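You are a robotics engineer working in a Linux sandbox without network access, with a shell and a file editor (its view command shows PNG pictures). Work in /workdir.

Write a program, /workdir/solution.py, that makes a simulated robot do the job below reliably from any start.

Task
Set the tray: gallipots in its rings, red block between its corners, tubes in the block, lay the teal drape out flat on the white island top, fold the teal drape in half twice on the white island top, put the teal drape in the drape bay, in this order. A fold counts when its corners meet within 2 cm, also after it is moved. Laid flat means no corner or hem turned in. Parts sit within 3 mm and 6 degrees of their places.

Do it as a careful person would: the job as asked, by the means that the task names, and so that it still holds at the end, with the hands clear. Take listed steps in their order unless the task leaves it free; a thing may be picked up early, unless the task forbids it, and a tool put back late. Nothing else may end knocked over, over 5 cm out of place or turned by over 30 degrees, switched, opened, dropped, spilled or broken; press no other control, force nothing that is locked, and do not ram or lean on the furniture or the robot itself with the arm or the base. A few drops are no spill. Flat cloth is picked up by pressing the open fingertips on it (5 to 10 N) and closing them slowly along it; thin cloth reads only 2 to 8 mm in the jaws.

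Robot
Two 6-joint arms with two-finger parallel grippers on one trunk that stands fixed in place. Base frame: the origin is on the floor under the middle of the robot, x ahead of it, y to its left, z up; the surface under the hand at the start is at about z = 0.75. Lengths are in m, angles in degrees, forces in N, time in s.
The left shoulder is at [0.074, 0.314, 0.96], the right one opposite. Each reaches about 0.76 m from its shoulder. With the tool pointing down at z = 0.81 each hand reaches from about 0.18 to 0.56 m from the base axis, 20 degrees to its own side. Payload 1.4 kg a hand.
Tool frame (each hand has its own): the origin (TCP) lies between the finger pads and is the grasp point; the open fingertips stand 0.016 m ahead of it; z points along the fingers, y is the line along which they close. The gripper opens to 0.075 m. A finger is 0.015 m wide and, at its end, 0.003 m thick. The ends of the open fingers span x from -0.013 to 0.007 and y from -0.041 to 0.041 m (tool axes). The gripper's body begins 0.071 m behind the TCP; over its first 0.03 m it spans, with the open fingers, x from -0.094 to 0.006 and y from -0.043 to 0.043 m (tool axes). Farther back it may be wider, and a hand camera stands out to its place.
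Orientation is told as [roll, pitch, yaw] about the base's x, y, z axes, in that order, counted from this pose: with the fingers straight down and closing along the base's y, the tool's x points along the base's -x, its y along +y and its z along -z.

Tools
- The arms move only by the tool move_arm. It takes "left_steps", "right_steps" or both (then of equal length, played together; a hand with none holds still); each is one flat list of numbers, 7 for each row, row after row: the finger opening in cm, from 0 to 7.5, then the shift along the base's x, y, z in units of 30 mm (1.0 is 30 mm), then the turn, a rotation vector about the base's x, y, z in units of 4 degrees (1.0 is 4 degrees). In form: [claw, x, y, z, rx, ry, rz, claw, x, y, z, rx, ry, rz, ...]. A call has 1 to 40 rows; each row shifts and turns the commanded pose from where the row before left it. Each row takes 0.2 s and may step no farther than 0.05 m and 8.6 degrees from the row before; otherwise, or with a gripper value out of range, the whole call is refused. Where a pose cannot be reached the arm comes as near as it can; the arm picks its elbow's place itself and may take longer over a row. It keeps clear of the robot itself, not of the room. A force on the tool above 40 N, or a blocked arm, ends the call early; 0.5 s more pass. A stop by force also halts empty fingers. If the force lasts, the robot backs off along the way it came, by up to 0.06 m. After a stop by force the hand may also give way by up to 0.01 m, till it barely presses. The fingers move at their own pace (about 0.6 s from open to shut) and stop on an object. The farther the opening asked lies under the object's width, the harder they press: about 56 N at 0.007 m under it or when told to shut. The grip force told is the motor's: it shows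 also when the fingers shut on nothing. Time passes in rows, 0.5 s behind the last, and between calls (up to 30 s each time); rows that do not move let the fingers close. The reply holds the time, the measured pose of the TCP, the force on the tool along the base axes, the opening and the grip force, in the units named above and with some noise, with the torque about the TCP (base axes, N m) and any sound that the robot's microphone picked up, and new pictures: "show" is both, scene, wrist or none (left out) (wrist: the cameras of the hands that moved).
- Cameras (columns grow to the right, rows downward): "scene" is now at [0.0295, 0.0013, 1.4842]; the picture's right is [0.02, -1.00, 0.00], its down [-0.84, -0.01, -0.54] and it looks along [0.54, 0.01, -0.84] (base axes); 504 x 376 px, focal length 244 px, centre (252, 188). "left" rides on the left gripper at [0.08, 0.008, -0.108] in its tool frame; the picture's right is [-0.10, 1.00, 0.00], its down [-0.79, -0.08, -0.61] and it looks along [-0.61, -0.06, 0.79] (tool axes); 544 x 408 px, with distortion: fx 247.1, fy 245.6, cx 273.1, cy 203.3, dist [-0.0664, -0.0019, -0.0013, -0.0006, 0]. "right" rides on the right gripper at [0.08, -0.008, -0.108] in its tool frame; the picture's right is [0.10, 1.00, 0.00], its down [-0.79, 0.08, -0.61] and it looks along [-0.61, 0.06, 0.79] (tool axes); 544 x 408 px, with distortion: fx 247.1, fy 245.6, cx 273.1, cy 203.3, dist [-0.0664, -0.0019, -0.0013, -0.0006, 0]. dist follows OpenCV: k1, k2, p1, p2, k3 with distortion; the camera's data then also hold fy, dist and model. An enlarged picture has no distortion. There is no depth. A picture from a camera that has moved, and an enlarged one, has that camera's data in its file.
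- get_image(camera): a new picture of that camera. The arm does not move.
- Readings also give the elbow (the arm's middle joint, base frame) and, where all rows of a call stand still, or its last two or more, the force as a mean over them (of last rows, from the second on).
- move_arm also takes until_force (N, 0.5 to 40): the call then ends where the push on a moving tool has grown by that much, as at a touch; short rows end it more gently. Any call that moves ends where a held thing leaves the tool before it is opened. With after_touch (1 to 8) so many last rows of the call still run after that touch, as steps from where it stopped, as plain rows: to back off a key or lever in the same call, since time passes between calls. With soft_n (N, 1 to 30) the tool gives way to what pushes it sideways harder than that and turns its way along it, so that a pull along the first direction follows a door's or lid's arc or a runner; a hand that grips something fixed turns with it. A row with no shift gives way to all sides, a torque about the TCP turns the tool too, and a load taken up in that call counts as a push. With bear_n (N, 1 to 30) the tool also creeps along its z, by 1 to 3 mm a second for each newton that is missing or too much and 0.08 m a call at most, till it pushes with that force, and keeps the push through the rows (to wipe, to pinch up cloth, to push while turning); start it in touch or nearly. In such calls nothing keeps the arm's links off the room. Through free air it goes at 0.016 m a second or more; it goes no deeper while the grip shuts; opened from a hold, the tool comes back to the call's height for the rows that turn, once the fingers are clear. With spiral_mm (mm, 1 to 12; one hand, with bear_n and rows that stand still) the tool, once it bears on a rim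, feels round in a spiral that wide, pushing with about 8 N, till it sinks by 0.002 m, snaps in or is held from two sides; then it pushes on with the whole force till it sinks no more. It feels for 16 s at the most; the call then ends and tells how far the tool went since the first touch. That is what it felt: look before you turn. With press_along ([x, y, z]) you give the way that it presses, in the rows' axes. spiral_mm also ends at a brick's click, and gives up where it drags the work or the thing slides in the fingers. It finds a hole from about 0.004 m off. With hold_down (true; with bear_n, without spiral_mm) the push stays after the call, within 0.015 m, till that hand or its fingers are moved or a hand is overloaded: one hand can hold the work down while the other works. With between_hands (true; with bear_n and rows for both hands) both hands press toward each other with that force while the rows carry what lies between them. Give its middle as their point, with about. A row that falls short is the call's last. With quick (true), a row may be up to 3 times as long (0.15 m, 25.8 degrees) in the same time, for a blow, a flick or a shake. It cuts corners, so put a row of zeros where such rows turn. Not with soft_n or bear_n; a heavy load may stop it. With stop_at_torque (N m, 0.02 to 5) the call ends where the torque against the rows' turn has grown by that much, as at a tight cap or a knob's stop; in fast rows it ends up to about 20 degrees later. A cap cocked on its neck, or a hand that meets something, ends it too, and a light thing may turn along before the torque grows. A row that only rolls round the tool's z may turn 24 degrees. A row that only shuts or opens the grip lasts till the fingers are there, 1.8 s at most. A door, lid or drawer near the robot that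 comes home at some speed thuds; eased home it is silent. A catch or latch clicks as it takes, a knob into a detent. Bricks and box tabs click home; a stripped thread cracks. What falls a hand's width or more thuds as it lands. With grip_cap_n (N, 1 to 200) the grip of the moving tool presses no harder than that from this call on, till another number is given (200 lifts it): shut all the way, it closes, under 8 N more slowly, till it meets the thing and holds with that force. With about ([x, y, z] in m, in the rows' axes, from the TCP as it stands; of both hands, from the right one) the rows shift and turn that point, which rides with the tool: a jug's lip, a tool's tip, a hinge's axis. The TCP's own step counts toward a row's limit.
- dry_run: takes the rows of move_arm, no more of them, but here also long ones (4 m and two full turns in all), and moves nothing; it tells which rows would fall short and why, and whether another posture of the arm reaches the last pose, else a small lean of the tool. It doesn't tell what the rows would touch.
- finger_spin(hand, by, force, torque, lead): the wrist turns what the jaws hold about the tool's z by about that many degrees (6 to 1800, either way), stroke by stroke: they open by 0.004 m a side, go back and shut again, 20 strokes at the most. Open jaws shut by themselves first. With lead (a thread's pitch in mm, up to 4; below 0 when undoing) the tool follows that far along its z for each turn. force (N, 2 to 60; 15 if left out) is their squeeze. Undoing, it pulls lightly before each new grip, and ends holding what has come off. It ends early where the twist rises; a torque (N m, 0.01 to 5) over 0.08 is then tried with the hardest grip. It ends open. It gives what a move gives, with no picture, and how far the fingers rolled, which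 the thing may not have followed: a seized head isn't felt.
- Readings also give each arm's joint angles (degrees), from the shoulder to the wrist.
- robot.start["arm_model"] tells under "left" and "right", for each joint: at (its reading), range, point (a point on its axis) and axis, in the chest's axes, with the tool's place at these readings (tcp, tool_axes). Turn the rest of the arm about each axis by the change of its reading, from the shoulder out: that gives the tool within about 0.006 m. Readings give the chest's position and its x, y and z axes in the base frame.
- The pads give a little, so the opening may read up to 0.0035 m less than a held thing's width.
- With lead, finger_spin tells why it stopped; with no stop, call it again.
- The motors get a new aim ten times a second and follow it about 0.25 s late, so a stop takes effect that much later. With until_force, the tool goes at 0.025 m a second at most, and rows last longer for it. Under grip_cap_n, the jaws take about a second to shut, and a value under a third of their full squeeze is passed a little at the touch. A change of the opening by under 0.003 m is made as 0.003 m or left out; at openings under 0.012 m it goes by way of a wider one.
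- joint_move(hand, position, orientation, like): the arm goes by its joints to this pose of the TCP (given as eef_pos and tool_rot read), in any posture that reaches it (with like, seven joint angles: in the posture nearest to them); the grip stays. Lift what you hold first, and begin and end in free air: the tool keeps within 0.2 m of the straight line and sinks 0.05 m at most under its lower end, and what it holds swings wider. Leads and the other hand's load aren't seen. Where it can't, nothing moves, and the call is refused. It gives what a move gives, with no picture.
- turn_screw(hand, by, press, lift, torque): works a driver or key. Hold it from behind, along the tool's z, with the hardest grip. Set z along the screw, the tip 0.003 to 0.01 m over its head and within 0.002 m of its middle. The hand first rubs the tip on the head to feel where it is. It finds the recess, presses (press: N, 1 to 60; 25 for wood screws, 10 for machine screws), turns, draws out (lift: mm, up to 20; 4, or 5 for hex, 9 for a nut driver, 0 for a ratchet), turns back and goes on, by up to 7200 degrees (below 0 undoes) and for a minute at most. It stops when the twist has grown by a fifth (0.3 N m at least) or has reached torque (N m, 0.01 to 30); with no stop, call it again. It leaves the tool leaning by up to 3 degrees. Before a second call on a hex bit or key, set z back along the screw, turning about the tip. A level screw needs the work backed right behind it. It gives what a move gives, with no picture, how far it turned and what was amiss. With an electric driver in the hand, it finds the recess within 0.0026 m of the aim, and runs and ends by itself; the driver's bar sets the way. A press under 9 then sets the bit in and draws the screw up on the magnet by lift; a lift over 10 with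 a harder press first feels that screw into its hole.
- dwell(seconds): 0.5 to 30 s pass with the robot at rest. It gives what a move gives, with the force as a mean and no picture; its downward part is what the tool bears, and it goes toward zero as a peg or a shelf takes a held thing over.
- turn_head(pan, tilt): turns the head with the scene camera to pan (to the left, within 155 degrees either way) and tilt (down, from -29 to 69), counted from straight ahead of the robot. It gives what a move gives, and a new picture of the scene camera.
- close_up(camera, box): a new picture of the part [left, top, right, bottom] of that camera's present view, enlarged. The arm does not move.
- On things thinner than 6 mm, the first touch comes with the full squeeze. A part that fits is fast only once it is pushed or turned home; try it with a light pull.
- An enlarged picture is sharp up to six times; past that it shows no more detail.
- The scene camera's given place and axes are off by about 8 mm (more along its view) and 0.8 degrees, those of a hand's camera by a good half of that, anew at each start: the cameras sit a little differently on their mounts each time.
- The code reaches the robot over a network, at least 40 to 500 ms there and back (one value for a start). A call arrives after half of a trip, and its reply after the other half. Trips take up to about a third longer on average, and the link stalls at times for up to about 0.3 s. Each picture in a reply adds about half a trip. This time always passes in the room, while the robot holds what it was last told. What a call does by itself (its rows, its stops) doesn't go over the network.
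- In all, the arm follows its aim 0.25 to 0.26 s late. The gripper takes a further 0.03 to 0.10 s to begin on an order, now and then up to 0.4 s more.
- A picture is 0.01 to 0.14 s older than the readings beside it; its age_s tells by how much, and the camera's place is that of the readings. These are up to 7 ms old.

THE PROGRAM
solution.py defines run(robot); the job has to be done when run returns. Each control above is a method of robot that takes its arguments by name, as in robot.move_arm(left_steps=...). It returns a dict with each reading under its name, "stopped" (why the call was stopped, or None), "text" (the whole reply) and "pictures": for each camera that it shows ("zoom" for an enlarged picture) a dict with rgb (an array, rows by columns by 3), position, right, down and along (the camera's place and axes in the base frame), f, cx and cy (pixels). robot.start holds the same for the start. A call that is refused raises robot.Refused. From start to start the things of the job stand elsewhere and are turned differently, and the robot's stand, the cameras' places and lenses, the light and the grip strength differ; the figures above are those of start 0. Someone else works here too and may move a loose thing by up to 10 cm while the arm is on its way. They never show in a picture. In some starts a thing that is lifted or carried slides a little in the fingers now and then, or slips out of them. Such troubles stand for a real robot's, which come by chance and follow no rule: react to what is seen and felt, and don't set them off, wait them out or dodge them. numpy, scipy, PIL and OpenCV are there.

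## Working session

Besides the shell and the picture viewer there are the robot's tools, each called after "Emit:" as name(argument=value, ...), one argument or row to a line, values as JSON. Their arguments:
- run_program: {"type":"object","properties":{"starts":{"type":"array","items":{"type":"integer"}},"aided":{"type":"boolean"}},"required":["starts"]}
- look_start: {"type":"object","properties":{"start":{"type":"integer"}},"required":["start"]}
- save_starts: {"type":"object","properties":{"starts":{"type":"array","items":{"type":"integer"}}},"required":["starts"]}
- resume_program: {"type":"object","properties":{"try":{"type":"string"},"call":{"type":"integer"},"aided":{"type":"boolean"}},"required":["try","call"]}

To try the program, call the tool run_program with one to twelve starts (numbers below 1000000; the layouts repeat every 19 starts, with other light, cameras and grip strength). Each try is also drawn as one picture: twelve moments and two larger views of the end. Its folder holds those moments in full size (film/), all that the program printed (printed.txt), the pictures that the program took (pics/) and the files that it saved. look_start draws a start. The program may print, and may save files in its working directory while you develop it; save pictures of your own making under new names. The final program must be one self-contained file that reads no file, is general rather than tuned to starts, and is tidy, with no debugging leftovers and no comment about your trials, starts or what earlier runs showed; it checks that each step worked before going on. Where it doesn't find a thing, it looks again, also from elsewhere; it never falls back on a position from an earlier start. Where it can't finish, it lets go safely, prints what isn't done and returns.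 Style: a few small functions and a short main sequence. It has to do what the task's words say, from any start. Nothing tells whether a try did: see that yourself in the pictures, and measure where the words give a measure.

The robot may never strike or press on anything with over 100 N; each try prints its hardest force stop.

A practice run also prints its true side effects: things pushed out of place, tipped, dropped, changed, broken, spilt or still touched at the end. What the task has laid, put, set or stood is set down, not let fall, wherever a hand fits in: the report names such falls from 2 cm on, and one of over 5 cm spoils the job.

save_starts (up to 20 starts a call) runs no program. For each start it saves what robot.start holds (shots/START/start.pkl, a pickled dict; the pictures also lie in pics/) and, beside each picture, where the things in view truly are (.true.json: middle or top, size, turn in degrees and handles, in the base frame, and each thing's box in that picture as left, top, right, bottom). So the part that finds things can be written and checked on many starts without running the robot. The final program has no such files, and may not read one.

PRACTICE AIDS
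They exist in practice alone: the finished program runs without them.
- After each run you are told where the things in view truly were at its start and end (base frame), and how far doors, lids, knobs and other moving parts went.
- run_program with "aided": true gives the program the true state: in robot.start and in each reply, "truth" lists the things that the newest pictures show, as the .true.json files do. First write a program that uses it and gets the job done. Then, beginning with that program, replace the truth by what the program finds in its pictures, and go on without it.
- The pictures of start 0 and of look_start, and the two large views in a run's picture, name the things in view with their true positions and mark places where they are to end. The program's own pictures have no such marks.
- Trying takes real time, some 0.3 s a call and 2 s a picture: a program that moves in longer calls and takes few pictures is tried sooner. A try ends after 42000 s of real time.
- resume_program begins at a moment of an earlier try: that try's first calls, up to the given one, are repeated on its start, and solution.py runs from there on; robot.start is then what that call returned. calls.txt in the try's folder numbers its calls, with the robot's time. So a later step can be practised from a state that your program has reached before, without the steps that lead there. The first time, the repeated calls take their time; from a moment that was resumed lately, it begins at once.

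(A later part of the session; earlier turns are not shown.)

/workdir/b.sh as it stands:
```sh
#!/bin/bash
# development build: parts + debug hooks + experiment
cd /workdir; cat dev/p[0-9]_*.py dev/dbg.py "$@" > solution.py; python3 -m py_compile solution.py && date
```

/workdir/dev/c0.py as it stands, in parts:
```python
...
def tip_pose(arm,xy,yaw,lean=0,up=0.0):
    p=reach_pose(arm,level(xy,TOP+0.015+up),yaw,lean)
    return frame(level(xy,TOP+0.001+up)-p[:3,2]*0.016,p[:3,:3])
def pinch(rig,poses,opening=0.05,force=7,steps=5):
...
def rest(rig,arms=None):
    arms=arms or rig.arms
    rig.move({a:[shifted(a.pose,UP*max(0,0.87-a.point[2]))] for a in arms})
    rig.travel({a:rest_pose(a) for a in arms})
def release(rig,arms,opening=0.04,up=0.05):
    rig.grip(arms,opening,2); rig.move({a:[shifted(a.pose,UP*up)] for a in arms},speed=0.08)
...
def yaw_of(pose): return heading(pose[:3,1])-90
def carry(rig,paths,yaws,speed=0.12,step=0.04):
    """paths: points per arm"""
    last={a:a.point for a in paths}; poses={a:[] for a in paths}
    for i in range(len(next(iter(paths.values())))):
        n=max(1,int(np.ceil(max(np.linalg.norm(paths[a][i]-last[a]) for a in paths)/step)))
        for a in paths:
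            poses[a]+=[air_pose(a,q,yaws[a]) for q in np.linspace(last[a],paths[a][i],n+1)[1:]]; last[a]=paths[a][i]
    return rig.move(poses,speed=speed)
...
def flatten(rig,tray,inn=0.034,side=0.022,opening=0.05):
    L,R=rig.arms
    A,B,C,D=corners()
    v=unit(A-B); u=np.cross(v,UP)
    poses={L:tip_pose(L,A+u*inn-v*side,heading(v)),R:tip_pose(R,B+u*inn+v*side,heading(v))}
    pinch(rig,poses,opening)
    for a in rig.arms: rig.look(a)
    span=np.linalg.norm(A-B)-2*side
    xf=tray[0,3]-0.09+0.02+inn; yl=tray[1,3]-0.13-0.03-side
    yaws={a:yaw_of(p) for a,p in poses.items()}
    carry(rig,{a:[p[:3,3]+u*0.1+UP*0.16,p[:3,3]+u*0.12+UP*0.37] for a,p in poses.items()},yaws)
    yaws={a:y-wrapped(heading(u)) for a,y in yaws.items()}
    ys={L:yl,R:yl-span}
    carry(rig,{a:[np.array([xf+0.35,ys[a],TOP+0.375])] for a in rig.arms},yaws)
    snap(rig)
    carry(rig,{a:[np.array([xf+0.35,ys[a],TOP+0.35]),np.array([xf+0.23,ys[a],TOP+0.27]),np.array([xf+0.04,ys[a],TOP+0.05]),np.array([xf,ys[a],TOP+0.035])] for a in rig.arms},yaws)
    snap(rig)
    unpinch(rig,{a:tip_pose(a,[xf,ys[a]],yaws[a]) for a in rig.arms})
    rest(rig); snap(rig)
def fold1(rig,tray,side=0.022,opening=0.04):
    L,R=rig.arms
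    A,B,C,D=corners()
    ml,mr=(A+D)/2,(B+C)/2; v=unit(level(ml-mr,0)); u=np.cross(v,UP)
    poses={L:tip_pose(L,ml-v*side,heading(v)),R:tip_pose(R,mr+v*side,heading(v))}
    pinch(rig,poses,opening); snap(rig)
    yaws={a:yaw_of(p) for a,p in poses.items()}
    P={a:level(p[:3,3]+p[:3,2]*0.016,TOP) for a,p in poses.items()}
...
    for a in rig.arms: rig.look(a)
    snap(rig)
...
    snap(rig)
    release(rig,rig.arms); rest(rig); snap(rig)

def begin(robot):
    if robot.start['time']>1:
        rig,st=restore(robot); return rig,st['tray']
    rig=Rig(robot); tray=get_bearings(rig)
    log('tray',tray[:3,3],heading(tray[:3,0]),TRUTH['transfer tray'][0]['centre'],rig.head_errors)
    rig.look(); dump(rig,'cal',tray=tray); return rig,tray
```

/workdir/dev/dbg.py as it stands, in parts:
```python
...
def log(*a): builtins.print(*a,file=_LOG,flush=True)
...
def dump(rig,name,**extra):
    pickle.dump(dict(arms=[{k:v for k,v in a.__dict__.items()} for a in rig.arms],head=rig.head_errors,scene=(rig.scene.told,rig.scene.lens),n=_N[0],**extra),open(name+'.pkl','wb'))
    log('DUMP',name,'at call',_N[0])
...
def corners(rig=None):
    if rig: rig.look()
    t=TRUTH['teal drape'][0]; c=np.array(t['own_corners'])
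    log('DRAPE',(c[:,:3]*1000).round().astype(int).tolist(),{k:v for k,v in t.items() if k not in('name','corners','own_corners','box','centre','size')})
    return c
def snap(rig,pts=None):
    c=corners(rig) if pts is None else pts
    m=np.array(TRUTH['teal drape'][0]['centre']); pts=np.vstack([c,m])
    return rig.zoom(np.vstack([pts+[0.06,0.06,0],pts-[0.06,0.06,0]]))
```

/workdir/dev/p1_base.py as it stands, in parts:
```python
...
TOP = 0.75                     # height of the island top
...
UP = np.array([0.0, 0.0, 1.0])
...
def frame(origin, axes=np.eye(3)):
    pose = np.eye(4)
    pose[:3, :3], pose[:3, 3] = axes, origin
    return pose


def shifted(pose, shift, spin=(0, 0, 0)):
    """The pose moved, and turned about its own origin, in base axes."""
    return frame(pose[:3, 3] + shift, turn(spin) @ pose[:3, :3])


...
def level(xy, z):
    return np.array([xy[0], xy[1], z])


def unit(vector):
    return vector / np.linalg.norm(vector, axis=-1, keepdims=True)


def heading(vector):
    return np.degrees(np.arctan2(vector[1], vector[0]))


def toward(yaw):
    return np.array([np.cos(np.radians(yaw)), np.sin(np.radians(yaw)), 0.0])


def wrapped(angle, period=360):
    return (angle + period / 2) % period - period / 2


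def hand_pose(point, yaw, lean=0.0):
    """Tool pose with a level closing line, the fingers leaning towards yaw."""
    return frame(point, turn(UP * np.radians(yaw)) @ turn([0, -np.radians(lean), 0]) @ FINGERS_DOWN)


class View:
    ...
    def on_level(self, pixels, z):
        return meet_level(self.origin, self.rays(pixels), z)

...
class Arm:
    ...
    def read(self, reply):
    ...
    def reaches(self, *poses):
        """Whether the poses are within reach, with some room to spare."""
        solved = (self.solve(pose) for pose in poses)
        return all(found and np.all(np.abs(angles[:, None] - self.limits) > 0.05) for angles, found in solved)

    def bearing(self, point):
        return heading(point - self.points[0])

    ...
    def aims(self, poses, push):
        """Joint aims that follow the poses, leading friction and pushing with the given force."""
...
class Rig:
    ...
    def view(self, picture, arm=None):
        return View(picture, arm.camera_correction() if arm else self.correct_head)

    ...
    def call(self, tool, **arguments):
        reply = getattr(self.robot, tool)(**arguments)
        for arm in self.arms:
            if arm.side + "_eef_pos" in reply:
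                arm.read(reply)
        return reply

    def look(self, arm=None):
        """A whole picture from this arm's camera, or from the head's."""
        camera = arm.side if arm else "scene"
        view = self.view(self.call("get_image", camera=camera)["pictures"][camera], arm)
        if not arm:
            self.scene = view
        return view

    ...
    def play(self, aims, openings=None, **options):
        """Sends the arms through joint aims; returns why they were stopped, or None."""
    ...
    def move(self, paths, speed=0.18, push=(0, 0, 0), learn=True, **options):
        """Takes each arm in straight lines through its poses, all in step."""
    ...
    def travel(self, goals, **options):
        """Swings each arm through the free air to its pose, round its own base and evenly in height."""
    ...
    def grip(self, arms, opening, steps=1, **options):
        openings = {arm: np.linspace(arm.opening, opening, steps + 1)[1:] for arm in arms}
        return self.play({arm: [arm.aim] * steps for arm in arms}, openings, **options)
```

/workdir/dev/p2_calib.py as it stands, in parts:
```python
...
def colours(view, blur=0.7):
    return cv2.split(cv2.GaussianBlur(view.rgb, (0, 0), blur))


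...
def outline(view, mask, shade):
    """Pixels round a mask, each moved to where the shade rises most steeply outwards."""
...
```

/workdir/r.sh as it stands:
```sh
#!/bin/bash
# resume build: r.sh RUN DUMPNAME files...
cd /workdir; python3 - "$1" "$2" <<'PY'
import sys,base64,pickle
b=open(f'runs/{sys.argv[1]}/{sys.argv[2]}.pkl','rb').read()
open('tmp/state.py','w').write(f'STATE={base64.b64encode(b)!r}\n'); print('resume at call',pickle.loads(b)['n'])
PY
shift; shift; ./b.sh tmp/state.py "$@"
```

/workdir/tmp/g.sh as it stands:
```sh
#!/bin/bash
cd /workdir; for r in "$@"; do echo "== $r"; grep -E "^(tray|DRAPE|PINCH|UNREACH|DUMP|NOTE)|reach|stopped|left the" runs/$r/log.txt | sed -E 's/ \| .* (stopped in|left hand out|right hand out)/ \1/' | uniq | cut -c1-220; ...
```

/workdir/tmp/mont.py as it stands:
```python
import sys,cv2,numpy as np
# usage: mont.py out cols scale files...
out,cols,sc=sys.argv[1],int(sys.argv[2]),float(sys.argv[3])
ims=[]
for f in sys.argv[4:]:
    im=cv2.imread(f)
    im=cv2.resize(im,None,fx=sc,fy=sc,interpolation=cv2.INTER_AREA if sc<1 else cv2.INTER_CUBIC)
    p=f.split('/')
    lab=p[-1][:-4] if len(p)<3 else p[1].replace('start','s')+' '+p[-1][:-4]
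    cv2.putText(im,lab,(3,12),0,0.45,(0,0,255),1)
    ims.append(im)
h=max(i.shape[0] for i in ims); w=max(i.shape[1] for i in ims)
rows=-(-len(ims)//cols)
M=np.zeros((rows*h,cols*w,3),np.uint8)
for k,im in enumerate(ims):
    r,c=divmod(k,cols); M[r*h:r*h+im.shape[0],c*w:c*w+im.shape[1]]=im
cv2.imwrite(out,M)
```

View /workdir/tmp/m.png

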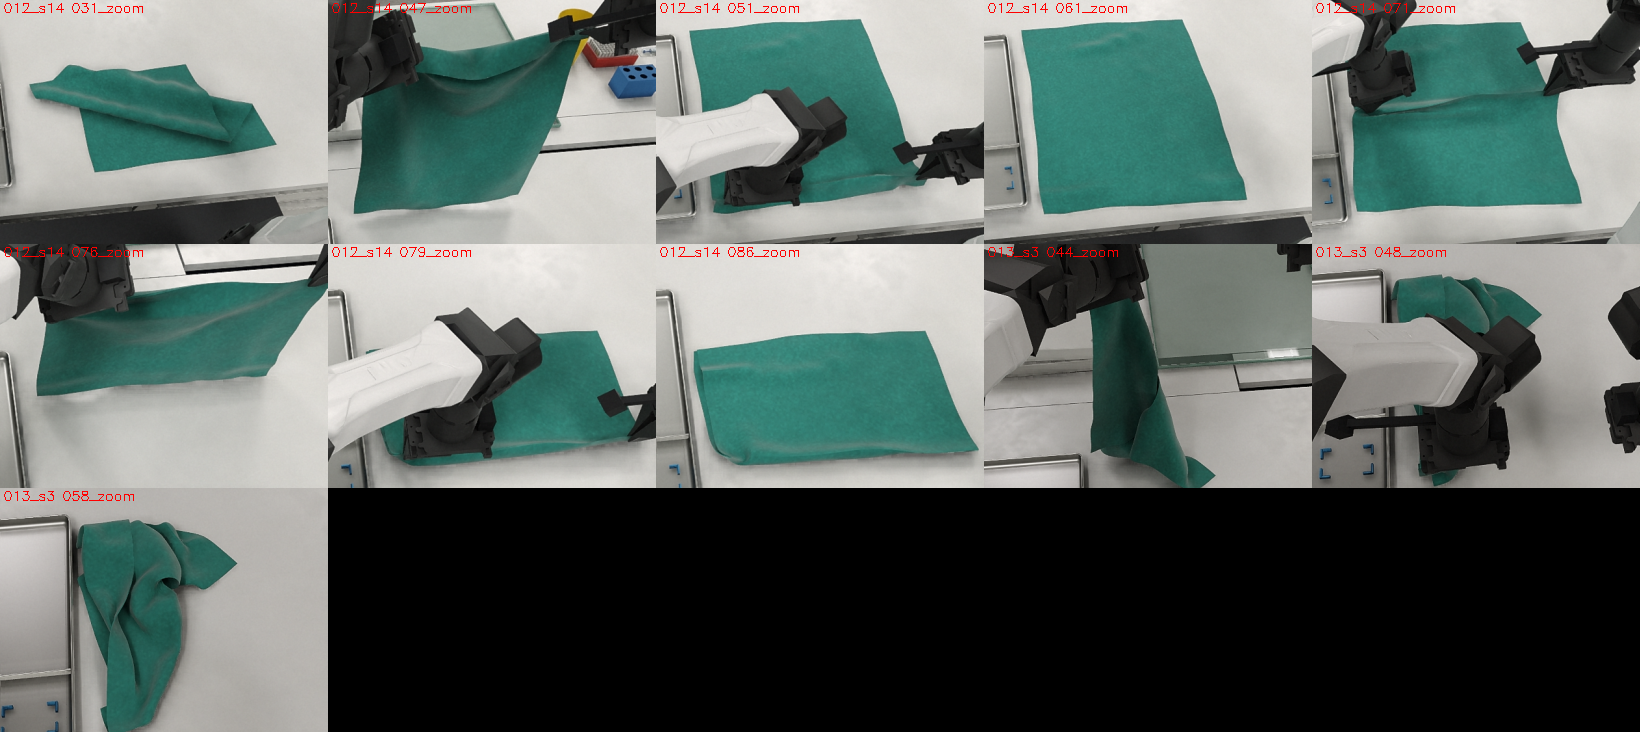

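```bash
cd /workdir && tail -n 3 runs/012_start14/calls.txt
cat >> dev/c0.py <<'EOF'
def fold2(rig,tray,opening=0.05,off=0.0,way=1):
    L,R=rig.arms
    A,B,C,D=corners()
    ml,mr=(A+D)/2,(B+C)/2; v=unit(level(ml-mr,0)); u=np.cross(v,UP)
    P=level((ml+mr)/2-u*(0.1+off),TOP)
    pose=tip_pose(R,P,heading(u))
    pinch(rig,{R:pose},opening); rig.look(R); snap(rig)
    yaws={R:yaw_of(pose)}; w=v*way
    carry(rig,{R:[P+UP*0.21,P+UP*0.21-w*0.1]},yaws)
    rig.look(R); snap(rig)
    carry(rig,{R:[P+UP*0.18-w*0.1,P+UP*0.13-w*0.01,P+UP*0.04+w*0.08,P+UP*0.025+w*0.11]},yaws)
    snap(rig)
    release(rig,[R]); rest(rig,[R]); snap(rig)
EOF
cat > dev/e8.py <<'EOF'
def run(robot):
    rig,tray=begin(robot)
    fold2(rig,tray); dump(rig,'fold2',tray=tray)
EOF
./r.sh 012_start14 fold1 dev/c0.py dev/e8.py
```

```text
67 149.4 s move_arm
68 149.7 s get_image
69 150.2 s close_up
resume at call 69
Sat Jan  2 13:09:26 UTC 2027
```

Emit:
resume_program(
  try="012_start14",
  call=69,
  aided=true,
)

```text
start 14: the program ran to its end; ended at 187 s after 23 calls; force stops 0; side effects: none; picture: runs/014_start14/film.png
truly, at the start (base frame, m): steel gallipot middle [0.297, 0.261, 0.765], turned -72.0 degrees; steel gallipot middle [0.381, 0.255, 0.765], turned 105.0 degrees; red tube block middle [0.491, 0.275, 0.764], turned -83.0 degrees; flushing tube middle [0.564, 0.294, 0.794], turned -93.0 degrees; flushing tube middle [0.608, 0.292, 0.794], turned -93.0 degrees; teal drape middle [0.379, -0.332, 0.756], its own corners [[0.26, -0.202, 0.751], [0.279, -0.554, 0.751], [0.473, -0.445, 0.751], [0.458, -0.109, 0.751]], 47% lying open; white island top top [0.475, -0.265, 0.75], turned -90.0 degrees; drape bay top [0.486, 0.08, 0.754], turned -90.0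 degrees; transfer tray middle [0.428, 0.08, 0.76], turned -90.0 degrees; island labels drawer middle [0.36, 0.015, 0.617], slid to 0.0 (shut 0.0, open 0.361); white tube stand middle [0.586, 0.293, 0.763], turned -93.0 degrees
truly, at the end (base frame, m): steel gallipot middle [0.297, 0.261, 0.765], turned -72.0 degrees; steel gallipot middle [0.381, 0.255, 0.765], turned 105.0 degrees; red tube block middle [0.491, 0.275, 0.764], turned -83.0 degrees; flushing tube middle [0.564, 0.294, 0.794], turned -93.0 degrees; flushing tube middle [0.608, 0.292, 0.794], turned -93.0 degrees; teal drape middle [0.412, -0.244, 0.766], its own corners [[0.384, -0.091, 0.751], [0.474, -0.418, 0.751], [0.467, -0.317, 0.753], [0.448, -0.311, 0.752]], 28% lying open; white island top top [0.475, -0.265, 0.75], turned -90.0 degrees; drape bay top [0.486, 0.08, 0.754], turned -90.0 degrees; island denuding drawer middle [0.36, -0.595, 0.617], slid to 0.0 (shut 0.0, open 0.361)
truly, parts that move: island labels drawer slides from 0 (shut) to 361 (open) mm: 0 at the start, 0 to 0 on the way, 0 at the end; island denuding drawer slides from 0 (shut) to 361 (open) mm: 0 at the start, 0 to 0 on the way, 0 at the end; island blocks drawer slides from 0 (shut) to 361 (open) mm: 0 at the start, 0 to 0 on the way, 0 at the end; island fourth cable flap turns from 0 (shut) to 95 (open) degrees: -0 at the start, -0 to -0 on the way, -0 at the end; island third cable flap turns from 0 (shut) to 95 (open) degrees: -0 at the start, -0 to -0 on the way, -0 at the end
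```

```bash
cd /workdir; r=$(ls runs | tail -n 1); tmp/g.sh $r; python3 tmp/mont.py tmp/m.png 3 0.9 $(ls runs/$r/pics/*zoom.png runs/$r/pics/*right.png | tail -n 6)
```

```text
== 014_start14
DRAPE [[502, -70, 751], [496, -425, 751], [502, -429, 752], [503, -75, 753]] {'top_z': 0.778, 'lies_open': 0.51}
PINCH [0.0026]
DRAPE [[502, -74, 751], [496, -421, 751], [500, -416, 752], [500, -93, 753]] {'top_z': 0.79, 'lies_open': 0.47}
DRAPE [[387, -117, 751], [497, -440, 751], [458, -350, 770], [457, -336, 767]] {'top_z': 0.964, 'lies_open': 0.27}
DRAPE [[384, -91, 751], [473, -418, 751], [466, -315, 753], [447, -309, 752]] {'top_z': 0.804, 'lies_open': 0.27}
DRAPE [[384, -91, 751], [474, -418, 751], [467, -317, 753], [448, -311, 752]] {'top_z': 0.806, 'lies_open': 0.28}
DUMP fold2 at call 92
```

View /workdir/tmp/m.png

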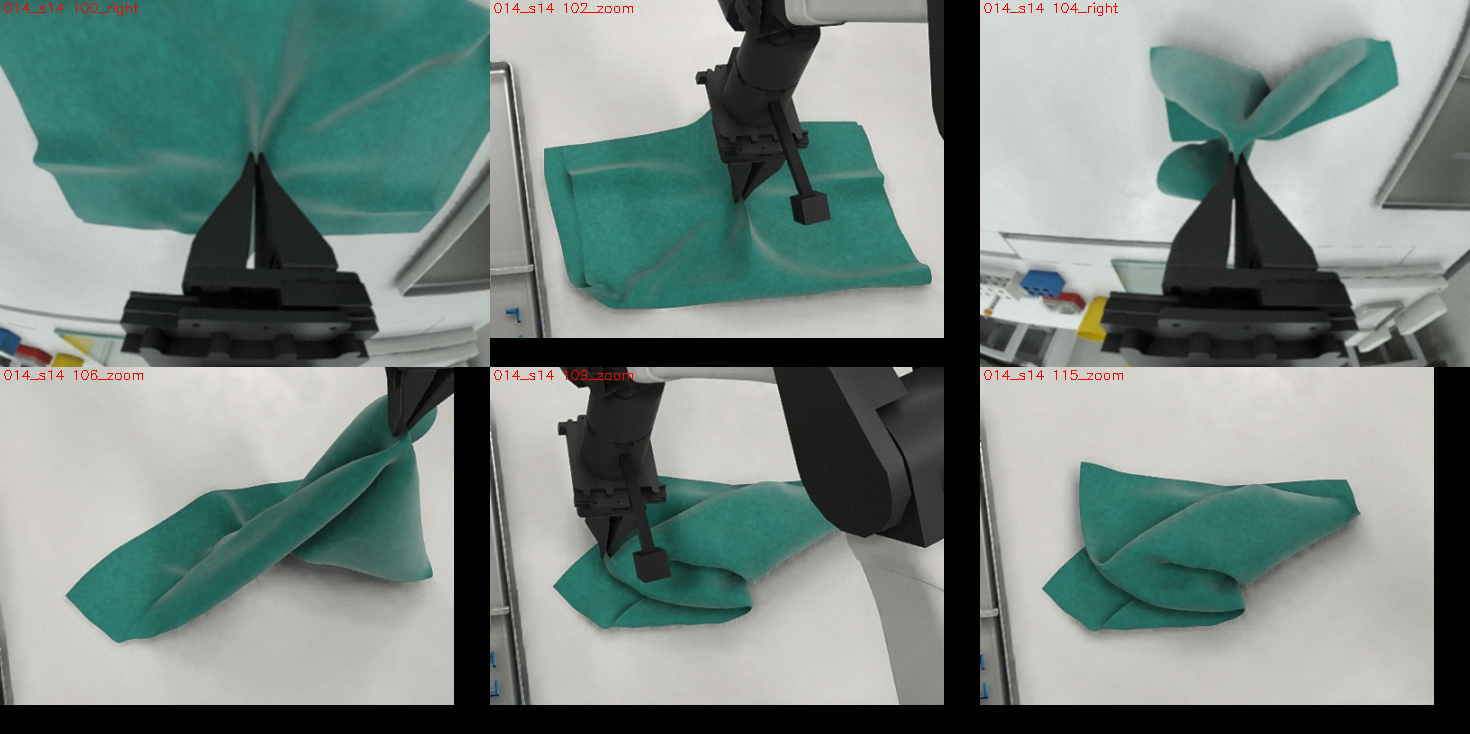

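```bash
cd /workdir
cat >> dev/c0.py <<'EOF'
def scoop_axes(arm,point,inward,tilt):
    yaw=arm.bearing(point)+wrapped(heading(inward)+90-arm.bearing(point),180)
    for l in np.arange(0,42,3):
        p=shifted(hand_pose(level(point,TOP+0.02),yaw,l),0,np.cross(inward,UP)*np.radians(tilt))
        if arm.reaches(p,shifted(p,UP*0.05)): return p[:3,:3]
    log('UNREACHABLE scoop',arm.side,point); return p[:3,:3]
def scoop_pose(axes,tip,inward,w):
    c=axes[:,1]*np.sign(axes[:,1]@inward)
    return frame(tip+c*w/2-axes[:,2]*0.016,axes)
def scoop(rig,edges,tilt=12,opening=0.05,out=0.012,force=5,steps=5,deep=None):
    arms=list(edges); ax={a:scoop_axes(a,e,n,tilt) for a,(e,n) in edges.items()}
    tip={a:level(e-n*out,TOP) for a,(e,n) in edges.items()}
    poses={a:scoop_pose(ax[a],tip[a],edges[a][1],opening) for a in arms}
    for a in arms: a.opening=opening
    rig.travel({a:shifted(p,UP*0.07) for a,p in poses.items()})
    rig.move({a:[shifted(p,UP*0.012)] for a,p in poses.items()},speed=0.1)
    rig.move({a:[shifted(p,UP*0.003)] for a,p in poses.items()},speed=0.03,learn=False)
    rig.move({a:[p] for a,p in poses.items()},speed=0.03,push=-UP*force)
    for a in arms: rig.look(a)
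    ops=np.r_[np.linspace(opening,0.012,steps)[1:],0]; deep=opening-out-0.004 if deep is None else deep
    path={a:[scoop_pose(ax[a],tip[a]+edges[a][1]*(deep+out)*(opening-w)/(opening-0.004),edges[a][1],w) for w in np.maximum(ops,0.004)] for a in arms}
    if rig.play({a:a.aims(path[a],-UP*force) for a in arms},{a:ops for a in arms}): rig.grip(arms,0)
    rig.move({a:[shifted(path[a][-1],UP*0.02)] for a in arms},speed=0.05,learn=False)
    log('PINCH scoop',tilt,opening,[a.width for a in arms])
    return {a:path[a][-1] for a in arms}
EOF
cat > dev/e8.py <<'EOF'
def run(robot):
    rig,tray=begin(robot); L,R=rig.arms
    A,B,C,D=corners()
    X=np.array([1.,0,0]); Y=np.array([0,1.,0])
    for arm,e,n,tilt in ((R,[0.41,-0.427,0],Y,15),(L,[0.41,-0.068,0],-Y,15),(R,[0.502,-0.25,0],-X,6)):
        p=scoop(rig,{arm:(np.array(e),n)},tilt,out=0.015)[arm]
        rig.move({arm:[shifted(p,UP*0.06)]},speed=0.06); rig.look(arm); rig.call('close_up',camera=arm.side,box=[185,100,365,235]); snap(rig)
        rig.move({arm:[shifted(p,UP*0.008-n*0.01)]},speed=0.06)
        release(rig,[arm]); rest(rig,[arm]); snap(rig)
EOF
./r.sh 012_start14 fold1 dev/c0.py dev/e8.py
```

```text
resume at call 69
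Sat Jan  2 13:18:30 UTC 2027
```

Emit:
resume_program(
  try="012_start14",
  call=69,
  aided=true,
)

```text
start 14: the program ran to its end; ended at 236 s after 58 calls; force stops 0; side effects: none; picture: runs/015_start14/film.png
truly, at the start (base frame, m): steel gallipot middle [0.297, 0.261, 0.765], turned -72.0 degrees; steel gallipot middle [0.381, 0.255, 0.765], turned 105.0 degrees; red tube block middle [0.491, 0.275, 0.764], turned -83.0 degrees; flushing tube middle [0.564, 0.294, 0.794], turned -93.0 degrees; flushing tube middle [0.608, 0.292, 0.794], turned -93.0 degrees; teal drape middle [0.379, -0.332, 0.756], its own corners [[0.26, -0.202, 0.751], [0.279, -0.554, 0.751], [0.473, -0.445, 0.751], [0.458, -0.109, 0.751]], 47% lying open; white island top top [0.475, -0.265, 0.75], turned -90.0 degrees; drape bay top [0.486, 0.08, 0.754], turned -90.0 degrees; transfer tray middle [0.428, 0.08, 0.76], turned -90.0 degrees; island labels drawer middle [0.36, 0.015, 0.617], slid to 0.0 (shut 0.0, open 0.361); white tube stand middle [0.586, 0.293, 0.763], turned -93.0 degrees
truly, at the end (base frame, m): steel gallipot middle [0.297, 0.261, 0.765], turned -72.0 degrees; steel gallipot middle [0.381, 0.255, 0.765], turned 105.0 degrees; red tube block middle [0.491, 0.275, 0.764], turned -83.0 degrees; flushing tube middle [0.564, 0.294, 0.794], turned -93.0 degrees; flushing tube middle [0.608, 0.292, 0.794], turned -93.0 degrees; teal drape middle [0.41, -0.25, 0.754], its own corners [[0.508, -0.073, 0.751], [0.493, -0.423, 0.751], [0.514, -0.398, 0.751], [0.524, -0.126, 0.752]], 49% lying open; white island top top [0.475, -0.265, 0.75], turned -90.0 degrees; drape bay top [0.486, 0.08, 0.754], turned -90.0 degrees; island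 denuding drawer middle [0.36, -0.595, 0.617], slid to 0.0 (shut 0.0, open 0.361)
truly, parts that move: island labels drawer slides from 0 (shut) to 361 (open) mm: 0 at the start, 0 to 0 on the way, 0 at the end; island denuding drawer slides from 0 (shut) to 361 (open) mm: 0 at the start, 0 to 0 on the way, 0 at the end; island blocks drawer slides from 0 (shut) to 361 (open) mm: 0 at the start, 0 to 0 on the way, 0 at the end; island fourth cable flap turns from 0 (shut) to 95 (open) degrees: -0 at the start, -0 to -0 on the way, -0 at the end
```

```bash
cd /workdir; r=$(ls runs | tail -n 1); tmp/g.sh $r; python3 tmp/mont.py tmp/m.png 5 0.62 $(ls runs/$r/pics/*zoom.png runs/$r/pics/*right.png runs/$r/pics/*left.png | sort | tail -n 15)
```

```text
== 015_start14
DRAPE [[502, -70, 751], [496, -425, 751], [502, -429, 752], [503, -75, 753]] {'top_z': 0.778, 'lies_open': 0.51}
PINCH scoop 15 0.05 [0.0019]
DRAPE [[502, -70, 751], [490, -424, 751], [496, -418, 798], [503, -75, 753]] {'top_z': 0.815, 'lies_open': 0.49}
DRAPE [[502, -70, 751], [491, -424, 751], [496, -430, 753], [503, -75, 753]] {'top_z': 0.778, 'lies_open': 0.51}
PINCH scoop 15 0.05 [0.001]
DRAPE [[500, -71, 751], [491, -424, 751], [496, -430, 753], [470, -82, 753]] {'top_z': 0.809, 'lies_open': 0.51}
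DRAPE [[505, -71, 751], [491, -424, 751], [496, -430, 753], [482, -79, 754]] {'top_z': 0.776, 'lies_open': 0.51}
PINCH scoop 6 0.05 [0.0019]
DRAPE [[508, -73, 751], [493, -422, 751], [514, -396, 751], [524, -127, 752]] {'top_z': 0.835, 'lies_open': 0.48}
DRAPE [[508, -73, 751], [493, -423, 751], [514, -398, 751], [524, -126, 752]] {'top_z': 0.783, 'lies_open': 0.49}
```

View /workdir/tmp/m.png

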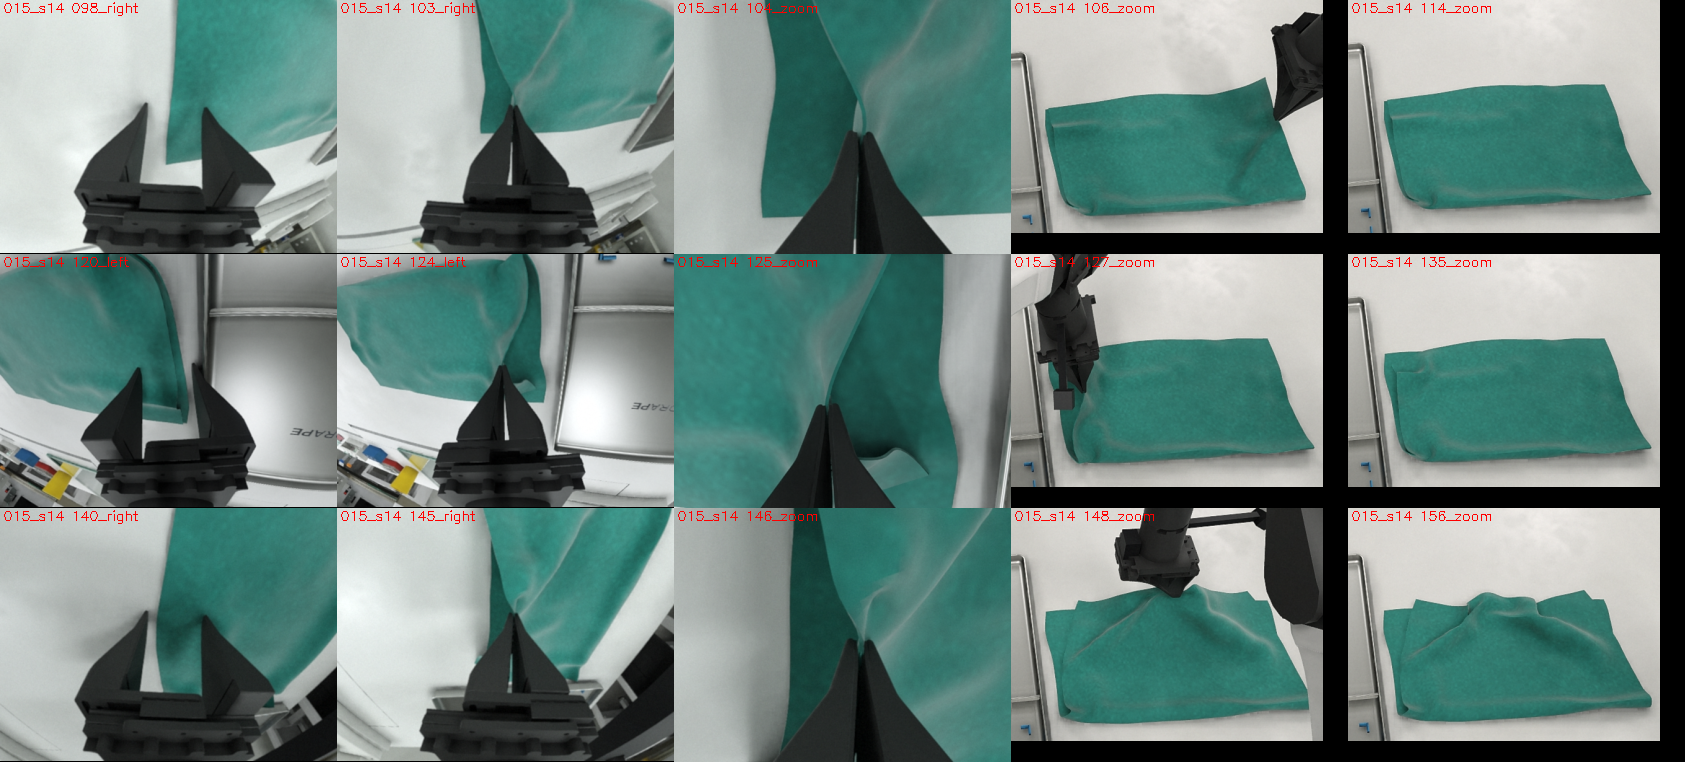

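```bash
cd /workdir && grep -B6 "PINCH" runs/015_start14/log.txt | grep move_arm | cut -c1-190; python3 - <<'EOF'
import cv2,glob
fs=sorted(glob.glob('/workdir/runs/015_start14/pics/*'))
ims=[cv2.resize(cv2.imread(f'/workdir/runs/015_start14/pics/{n}.png')[130:250,190:370],None,fx=3,fy=3,interpolation=cv2.INTER_CUBIC) for n in('098_right','120_left','140_right')]
import numpy as np
cv2.imwrite('/workdir/tmp/m.png',np.hstack(ims))
EOF
```

```text
#72 move_arm t=155.0 | r n=3 at [ 0.4125 -0.4232  0.7871] err [ 2.4 -1.2  3.2][-0.1 -0.3 -0.4  0.1 -0.2  0.1] F[ 0.1 -0.7  1.8] w=0.0502 g=0.0 
#73 move_arm t=156.4 | r n=3 at [ 0.4103 -0.4215  0.7758] err [0.3 0.5 0.9][ 0.  -0.4  0.4 -0.4 -0.1  0.1] F[0.1 0.2 1.5] w=0.0502 g=0.0 
#74 move_arm t=157.5 | r n=1 at [ 0.4089 -0.4223  0.7675] err [-1.  -0.3 -4.5][ 0.   0.4  0.3 -0.7  0.3 -0.1] F[ 0.9 -1.4  6.4] w=0.0502 g=0.1 
#76 move_arm t=159.7 | r n=5 at [ 0.4069 -0.4014  0.7633] err [-3.  -3.1 -2.6][-0.  -0.1  0.8 -0.7  1.3 -0.3] F[ 2.8 -2.4  4.2] w=0.0048 g=13.3 
#77 move_arm t=161.7 | r n=3 at [ 0.4062 -0.3958  0.7839] err [-3.8  2.5 -2.2][ 0.3 -0.   0.7 -0.1  0.3  0.3] F[-0.7  0.1 -1.5] w=0.0019 g=51.6 
#91 move_arm t=182.2 | l n=3 at [ 0.4094 -0.0733  0.7819] err [-0.6 -0.3 -2.1][ 0.1  0.5 -0.6  0.4  0.1  0.1] F[ 0.9 -1.5  1.6] w=0.0502 g=0.2 
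#92 move_arm t=183.4 | l n=2 at [ 0.4098 -0.0724  0.7737] err [-0.1  0.6 -1.3][-0.1  0.3 -0.3  0.2 -0.2 -0.2] F[-2.6  1.6  2.8] w=0.0502 g=0.0 
#93 move_arm t=184.4 | l n=1 at [ 0.41   -0.0738  0.7704] err [-0.1 -0.8 -1.6][ 0.1  0.1  0.1 -0.4  0.  -0.1] F[ 6.3 -3.8  8.9] w=0.0499 g=0.0 
#95 move_arm t=187.1 | l n=5 at [ 0.411  -0.0873  0.7668] err [1.3 9.2 0.3][-0.3 -0.4  0.2  1.5  1.7 -0.8] F[-3.2  5.7  6. ] w=0.0042 g=13.1 
#96 move_arm t=189.3 | l n=4 at [ 0.41   -0.0963  0.7833] err [ 0.   0.4 -2.7][ 0.   0.3  0.  -0.1  0.2 -0. ] F[-0.5  0.4 -1.9] w=0.001 g=52.5 
#110 move_arm t=213.1 | r n=4 at [ 0.495  -0.2508  0.7794] err [ 1.3 -0.8 -1.1][-0.2 -0.3  0.7 -1.  -0.  -0.3] F[-0.1  0.1  1.7] w=0.0499 g=0.1 
#111 move_arm t=214.3 | r n=2 at [ 0.4956 -0.249   0.7711] err [ 1.9  1.1 -0.3][ 0.1  0.  -0.  -0.4 -0.  -0.2] F[-4.2 -0.9  0.3] w=0.0499 g=0.0 
#112 move_arm t=215.3 | r n=1 at [ 0.493  -0.2495  0.7638] err [-0.7  0.5 -4.8][ 0.   0.7 -0.1 -0.2 -0.2  0. ] F[0.5 1.4 6.4] w=0.0496 g=0.0 
#114 move_arm t=218.2 | r n=5 at [ 0.4765 -0.2494  0.7641] err [ 5.9  0.5 -1.9][-0.1  0.4 -0.5 -1.  -0.  -0.3] F[ 3.5 -0.7  3.8] w=0.0022 g=51.9 
#115 move_arm t=219.6 | r n=3 at [ 0.4714 -0.2501  0.7846] err [ 0.7 -0.1 -1.5][ 0.1  0.1  0.2 -0.5  0.2 -0.2] F[ 1.2  0.  -1.5] w=0.0019 g=52.1 
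```

View /workdir/tmp/m.png

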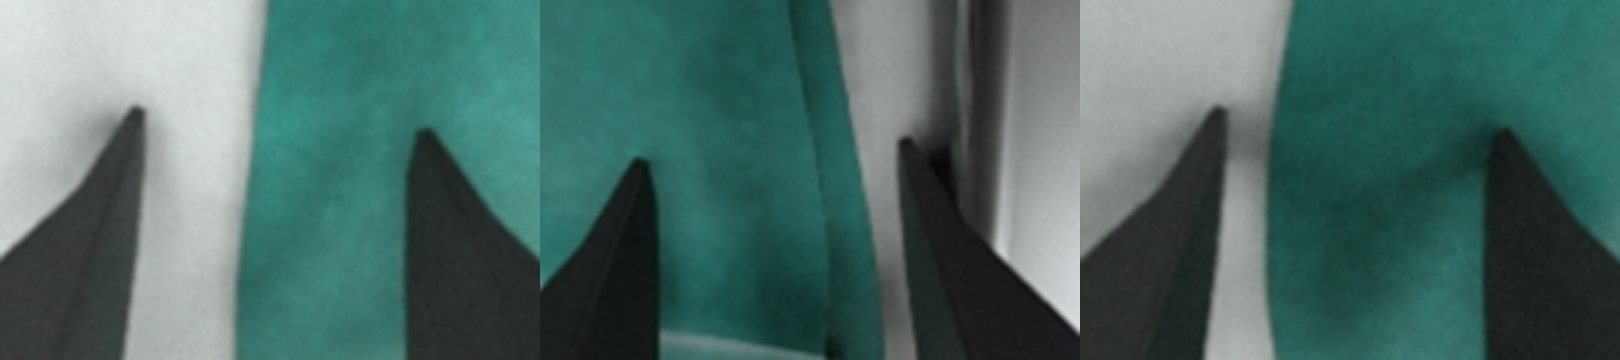

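```bash
cd /workdir && python3 - <<'EOF'
s=open('dev/c0.py').read()
s=s.replace("""    if rig.play({a:a.aims(path[a],-UP*force) for a in arms},{a:ops for a in arms}): rig.grip(arms,0)
""","""    if WATCH:
        aims={a:a.aims(path[a],-UP*force) for a in arms}
        for i in range(len(ops)):
            rig.play({a:[aims[a][i]] for a in arms},{a:[ops[i]] for a in arms})
            if i in (0,1,2,4): rig.call('close_up',camera=arms[0].side,box=[185,100,365,235])
    elif rig.play({a:a.aims(path[a],-UP*force) for a in arms},{a:ops for a in arms}): rig.grip(arms,0)
""")
s=s.replace("""    for a in arms: rig.look(a)
    ops=""","""    ops=""")
s+="\nWATCH=False\n"
open('dev/c0.py','w').write(s)
EOF
cat > dev/e8.py <<'EOF'
WATCH=True
def run(robot):
    rig,tray=begin(robot); L,R=rig.arms
    A,B,C,D=corners()
    X=np.array([1.,0,0]); Y=np.array([0,1.,0])
    for arm,e,n,tilt,out in ((R,[0.41,-0.427,0],Y,0,0.005),(L,[0.41,-0.068,0],-Y,1,0.0),(R,[0.502,-0.25,0],-X,3,0.01)):
        p=scoop(rig,{arm:(np.array(e),n)},tilt,out=out,force=10)[arm]
        rig.move({arm:[shifted(p,UP*0.04)]},speed=0.06); rig.call('close_up',camera=arm.side,box=[185,100,365,235]); corners(rig)
        rig.move({arm:[shifted(p,UP*0.008-n*0.02)]},speed=0.06)
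        release(rig,[arm]); rest(rig,[arm]); corners(rig)
EOF
./r.sh 012_start14 fold1 dev/c0.py dev/e8.py
```

```text
resume at call 69
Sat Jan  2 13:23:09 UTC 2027
```

Emit:
resume_program(
  try="012_start14",
  call=69,
  aided=true,
)

```text
start 14: the program crashed; ended at 179 s after 24 calls; force stops 0; side effects: none; picture: runs/016_start14/film.png
truly, at the start (base frame, m): steel gallipot middle [0.297, 0.261, 0.765], turned -72.0 degrees; steel gallipot middle [0.381, 0.255, 0.765], turned 105.0 degrees; red tube block middle [0.491, 0.275, 0.764], turned -83.0 degrees; flushing tube middle [0.564, 0.294, 0.794], turned -93.0 degrees; flushing tube middle [0.608, 0.292, 0.794], turned -93.0 degrees; teal drape middle [0.379, -0.332, 0.756], its own corners [[0.26, -0.202, 0.751], [0.279, -0.554, 0.751], [0.473, -0.445, 0.751], [0.458, -0.109, 0.751]], 47% lying open; white island top top [0.475, -0.265, 0.75], turned -90.0 degrees; drape bay top [0.486, 0.08, 0.754], turned -90.0 degrees; transfer tray middle [0.428, 0.08, 0.76], turned -90.0 degrees; island labels drawer middle [0.36, 0.015, 0.617], slid to 0.0 (shut 0.0, open 0.361); white tube stand middle [0.586, 0.293, 0.763], turned -93.0 degrees
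truly, at the end (base frame, m): steel gallipot middle [0.297, 0.261, 0.765], turned -72.0 degrees; steel gallipot middle [0.381, 0.255, 0.765], turned 105.0 degrees; red tube block middle [0.491, 0.275, 0.764], turned -83.0 degrees; flushing tube middle [0.564, 0.294, 0.794], turned -93.0 degrees; flushing tube middle [0.608, 0.292, 0.794], turned -93.0 degrees; teal drape middle [0.407, -0.267, 0.753], its own corners [[0.506, -0.088, 0.751], [0.478, -0.442, 0.751], [0.495, -0.446, 0.751], [0.508, -0.093, 0.753]], 50% lying open; white island top top [0.475, -0.265, 0.75], turned -90.0 degrees; drape bay top [0.486, 0.08, 0.754], turned -90.0 degrees; island denuding drawer middle [0.36, -0.595, 0.617], slid to 0.0 (shut 0.0, open 0.361)
truly, parts that move: island labels drawer slides from 0 (shut) to 361 (open) mm: 0 at the start, 0 to 0 on the way, 0 at the end; island denuding drawer slides from 0 (shut) to 361 (open) mm: 0 at the start, 0 to 0 on the way, 0 at the end; island blocks drawer slides from 0 (shut) to 361 (open) mm: 0 at the start, 0 to 0 on the way, 0 at the end
Traceback (most recent call last):
  File "solution.py", line 806, in run
    p=scoop(rig,{arm:(np.array(e),n)},tilt,out=out,force=10)[arm]
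      ~~~~~^^^^^^^^^^^^^^^^^^^^^^^^^^^^^^^^^^^^^^^^^^^^^^^^^
  File "solution.py", line 783, in scoop
    rig.travel({a:shifted(p,UP*0.07) for a,p in poses.items()})
    ~~~~~~~~~~^^^^^^^^^^^^^^^^^^^^^^^^^^^^^^^^^^^^^^^^^^^^^^^^^
  File "solution.py", line 341, in travel
    raise Failed("a place is out of reach")
<run_path>.Failed: a place is out of reach
```

```bash
cd /workdir; r=$(ls runs | tail -n 1); tmp/g.sh $r; python3 tmp/mont.py tmp/m.png 5 0.6 $(ls runs/$r/pics/*zoom.png | sort | tail -n 15)
```

```text
== 016_start14
DRAPE [[502, -70, 751], [496, -425, 751], [502, -429, 752], [503, -75, 753]] {'top_z': 0.778, 'lies_open': 0.51}
PINCH scoop 0 0.05 [0.0026]
DRAPE [[504, -80, 751], [457, -424, 774], [462, -428, 780], [505, -85, 753]] {'top_z': 0.814, 'lies_open': 0.47}
DRAPE [[506, -88, 751], [478, -442, 751], [495, -446, 751], [508, -93, 753]] {'top_z': 0.778, 'lies_open': 0.5}
```

View /workdir/tmp/m.png

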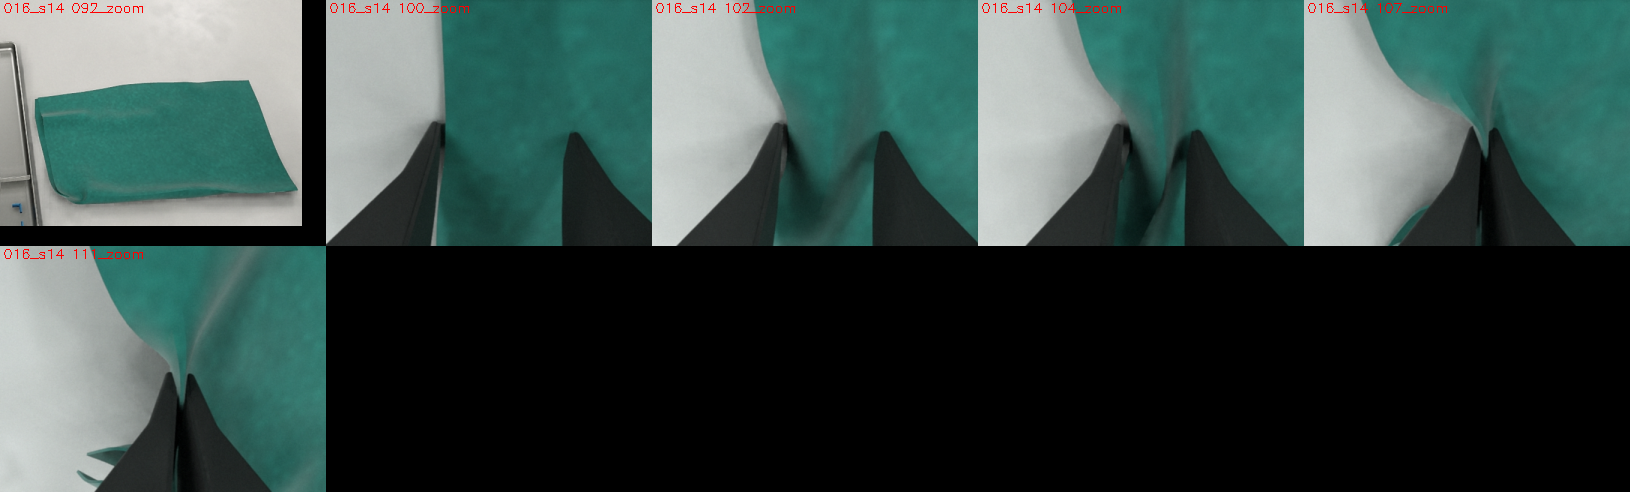

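```bash
cd /workdir
cat > dev/p4_drape_sight.py <<'EOF'


# ---------------------------------------------------------------- seeing the drape

CLOTH = TOP + 0.002            # height of the drape's hems


def teal_mask(view):
    red, green, blue = colours(view)
    return (green - red > 0.22 * (green + red) + 4) & (blue < 1.12 * green) & (blue > red)


def teal_outline(view):
    """Pixels along the drape's outline, where it shows against something light."""
    mask = teal_mask(view)
    pixels = outline(view, mask, view.rgb[..., 0])
    lightest = cv2.dilate(colours(view)[0], np.ones((7, 7)))
    return pixels[lightest[tuple(np.round(pixels).astype(int).T[::-1])] > 2.2 * np.median(view.rgb[..., 0][mask])]
EOF
python3 - <<'EOF'
s=open('dev/c0.py').read()
s=s.replace("if arm.reaches(p,shifted(p,UP*0.05))","if arm.reaches(p,shifted(p,UP*0.07),shifted(p,toward(arm.bearing(point))*0.015+UP*0.06))")
s=s.replace("""    rig.move({a:[shifted(p,UP*0.012)] for a,p in poses.items()},speed=0.1)
    rig.move({a:[shifted(p,UP*0.003)] for a,p in poses.items()},speed=0.03,learn=False)
    rig.move({a:[p] for a,p in poses.items()},speed=0.03,push=-UP*force)
    ops=""","""    for a,(e,n) in edges.items():
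        v=rig.look(a); q=v.on_level(teal_outline(v),CLOTH+0.002)-e; t=np.cross(UP,n)
        d=(q@n)[(np.abs(q@t)<0.03)&(np.abs(q@n)<0.04)]; log('NOTE edge',a.side,len(d),np.median(d))
        tip[a]=tip[a]+n*np.median(d); poses[a]=scoop_pose(ax[a],tip[a],n,opening)
    rig.move({a:[shifted(p,UP*0.012)] for a,p in poses.items()},speed=0.1)
    rig.move({a:[shifted(p,UP*0.003)] for a,p in poses.items()},speed=0.03,learn=False)
    rig.move({a:[p] for a,p in poses.items()},speed=0.03,push=-UP*force)
    ops=""")
s=s.replace("""    carry(rig,{a:[P[a]+UP*0.21,P[a]+UP*0.21+u*0.1] for a in P},yaws)
    for a in rig.arms: rig.look(a)
    snap(rig)
    carry(rig,{a:[P[a]+UP*0.19+u*0.1,P[a]+UP*0.14+u*0.01,P[a]+UP*0.04-u*0.09,P[a]+UP*0.025-u*0.12] for a in P},yaws)
    snap(rig)
""","""    xf=tray[0,3]-0.09+0.045; Q={a:P[a]+u*(xf-P[L][0]) for a in P}
    carry(rig,{a:[P[a]+UP*0.22,Q[a]+UP*0.22+u*0.22] for a in P},yaws)
    carry(rig,{a:[Q[a]+UP*0.2+u*0.22,Q[a]+UP*0.15+u*0.14,Q[a]+UP*0.04+u*0.025,Q[a]+UP*0.025] for a in P},yaws)
""")
s=s.replace("pinch(rig,poses,opening); snap(rig)\n    yaws={a:yaw_of(p) for a,p in poses.items()}\n    P=","pinch(rig,poses,opening)\n    yaws={a:yaw_of(p) for a,p in poses.items()}\n    P=")
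s+='''
def fold2(rig,tray,opening=0.045,out=0.008,force=10):
    L,R=rig.arms
    A,B,C,D=corners()
    ml,mr=(A+D)/2,(B+C)/2; v=unit(level(ml-mr,0)); u=np.cross(v,UP)
    M=level((ml+mr)/2,TOP)
    poses=scoop(rig,{L:(M-u*0.197,u),R:(M,-u)},0,opening,out,force)
    for a in rig.arms: rig.look(a)
    snap(rig)
    yaws={a:yaw_of(p) for a,p in poses.items()}
    P={a:level(p[:3,3]+p[:3,2]*0.016,TOP) for a,p in poses.items()}
    yf=tray[1,3]-0.13-0.05; Q={a:P[a]+v*(yf-P[L][1]) for a in P}
    carry(rig,{a:[P[a]+UP*0.22,Q[a]+UP*0.22-v*0.21] for a in P},yaws)
    rig.look(R); snap(rig)
    carry(rig,{a:[Q[a]+UP*0.2-v*0.21,Q[a]+UP*0.15-v*0.13,Q[a]+UP*0.04-v*0.02,Q[a]+UP*0.025] for a in P},yaws)
    snap(rig)
    release(rig,rig.arms); rest(rig); snap(rig)
'''
open('dev/c0.py','w').write(s)
EOF
cat > dev/e8.py <<'EOF'
def run(robot):
    rig,tray=begin(robot)
    fold1(rig,tray); dump(rig,'fold1',tray=tray)
    fold2(rig,tray); dump(rig,'fold2',tray=tray)
EOF
./r.sh 012_start14 flat dev/c0.py dev/e8.py
```

```text
resume at call 47
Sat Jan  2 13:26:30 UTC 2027
```

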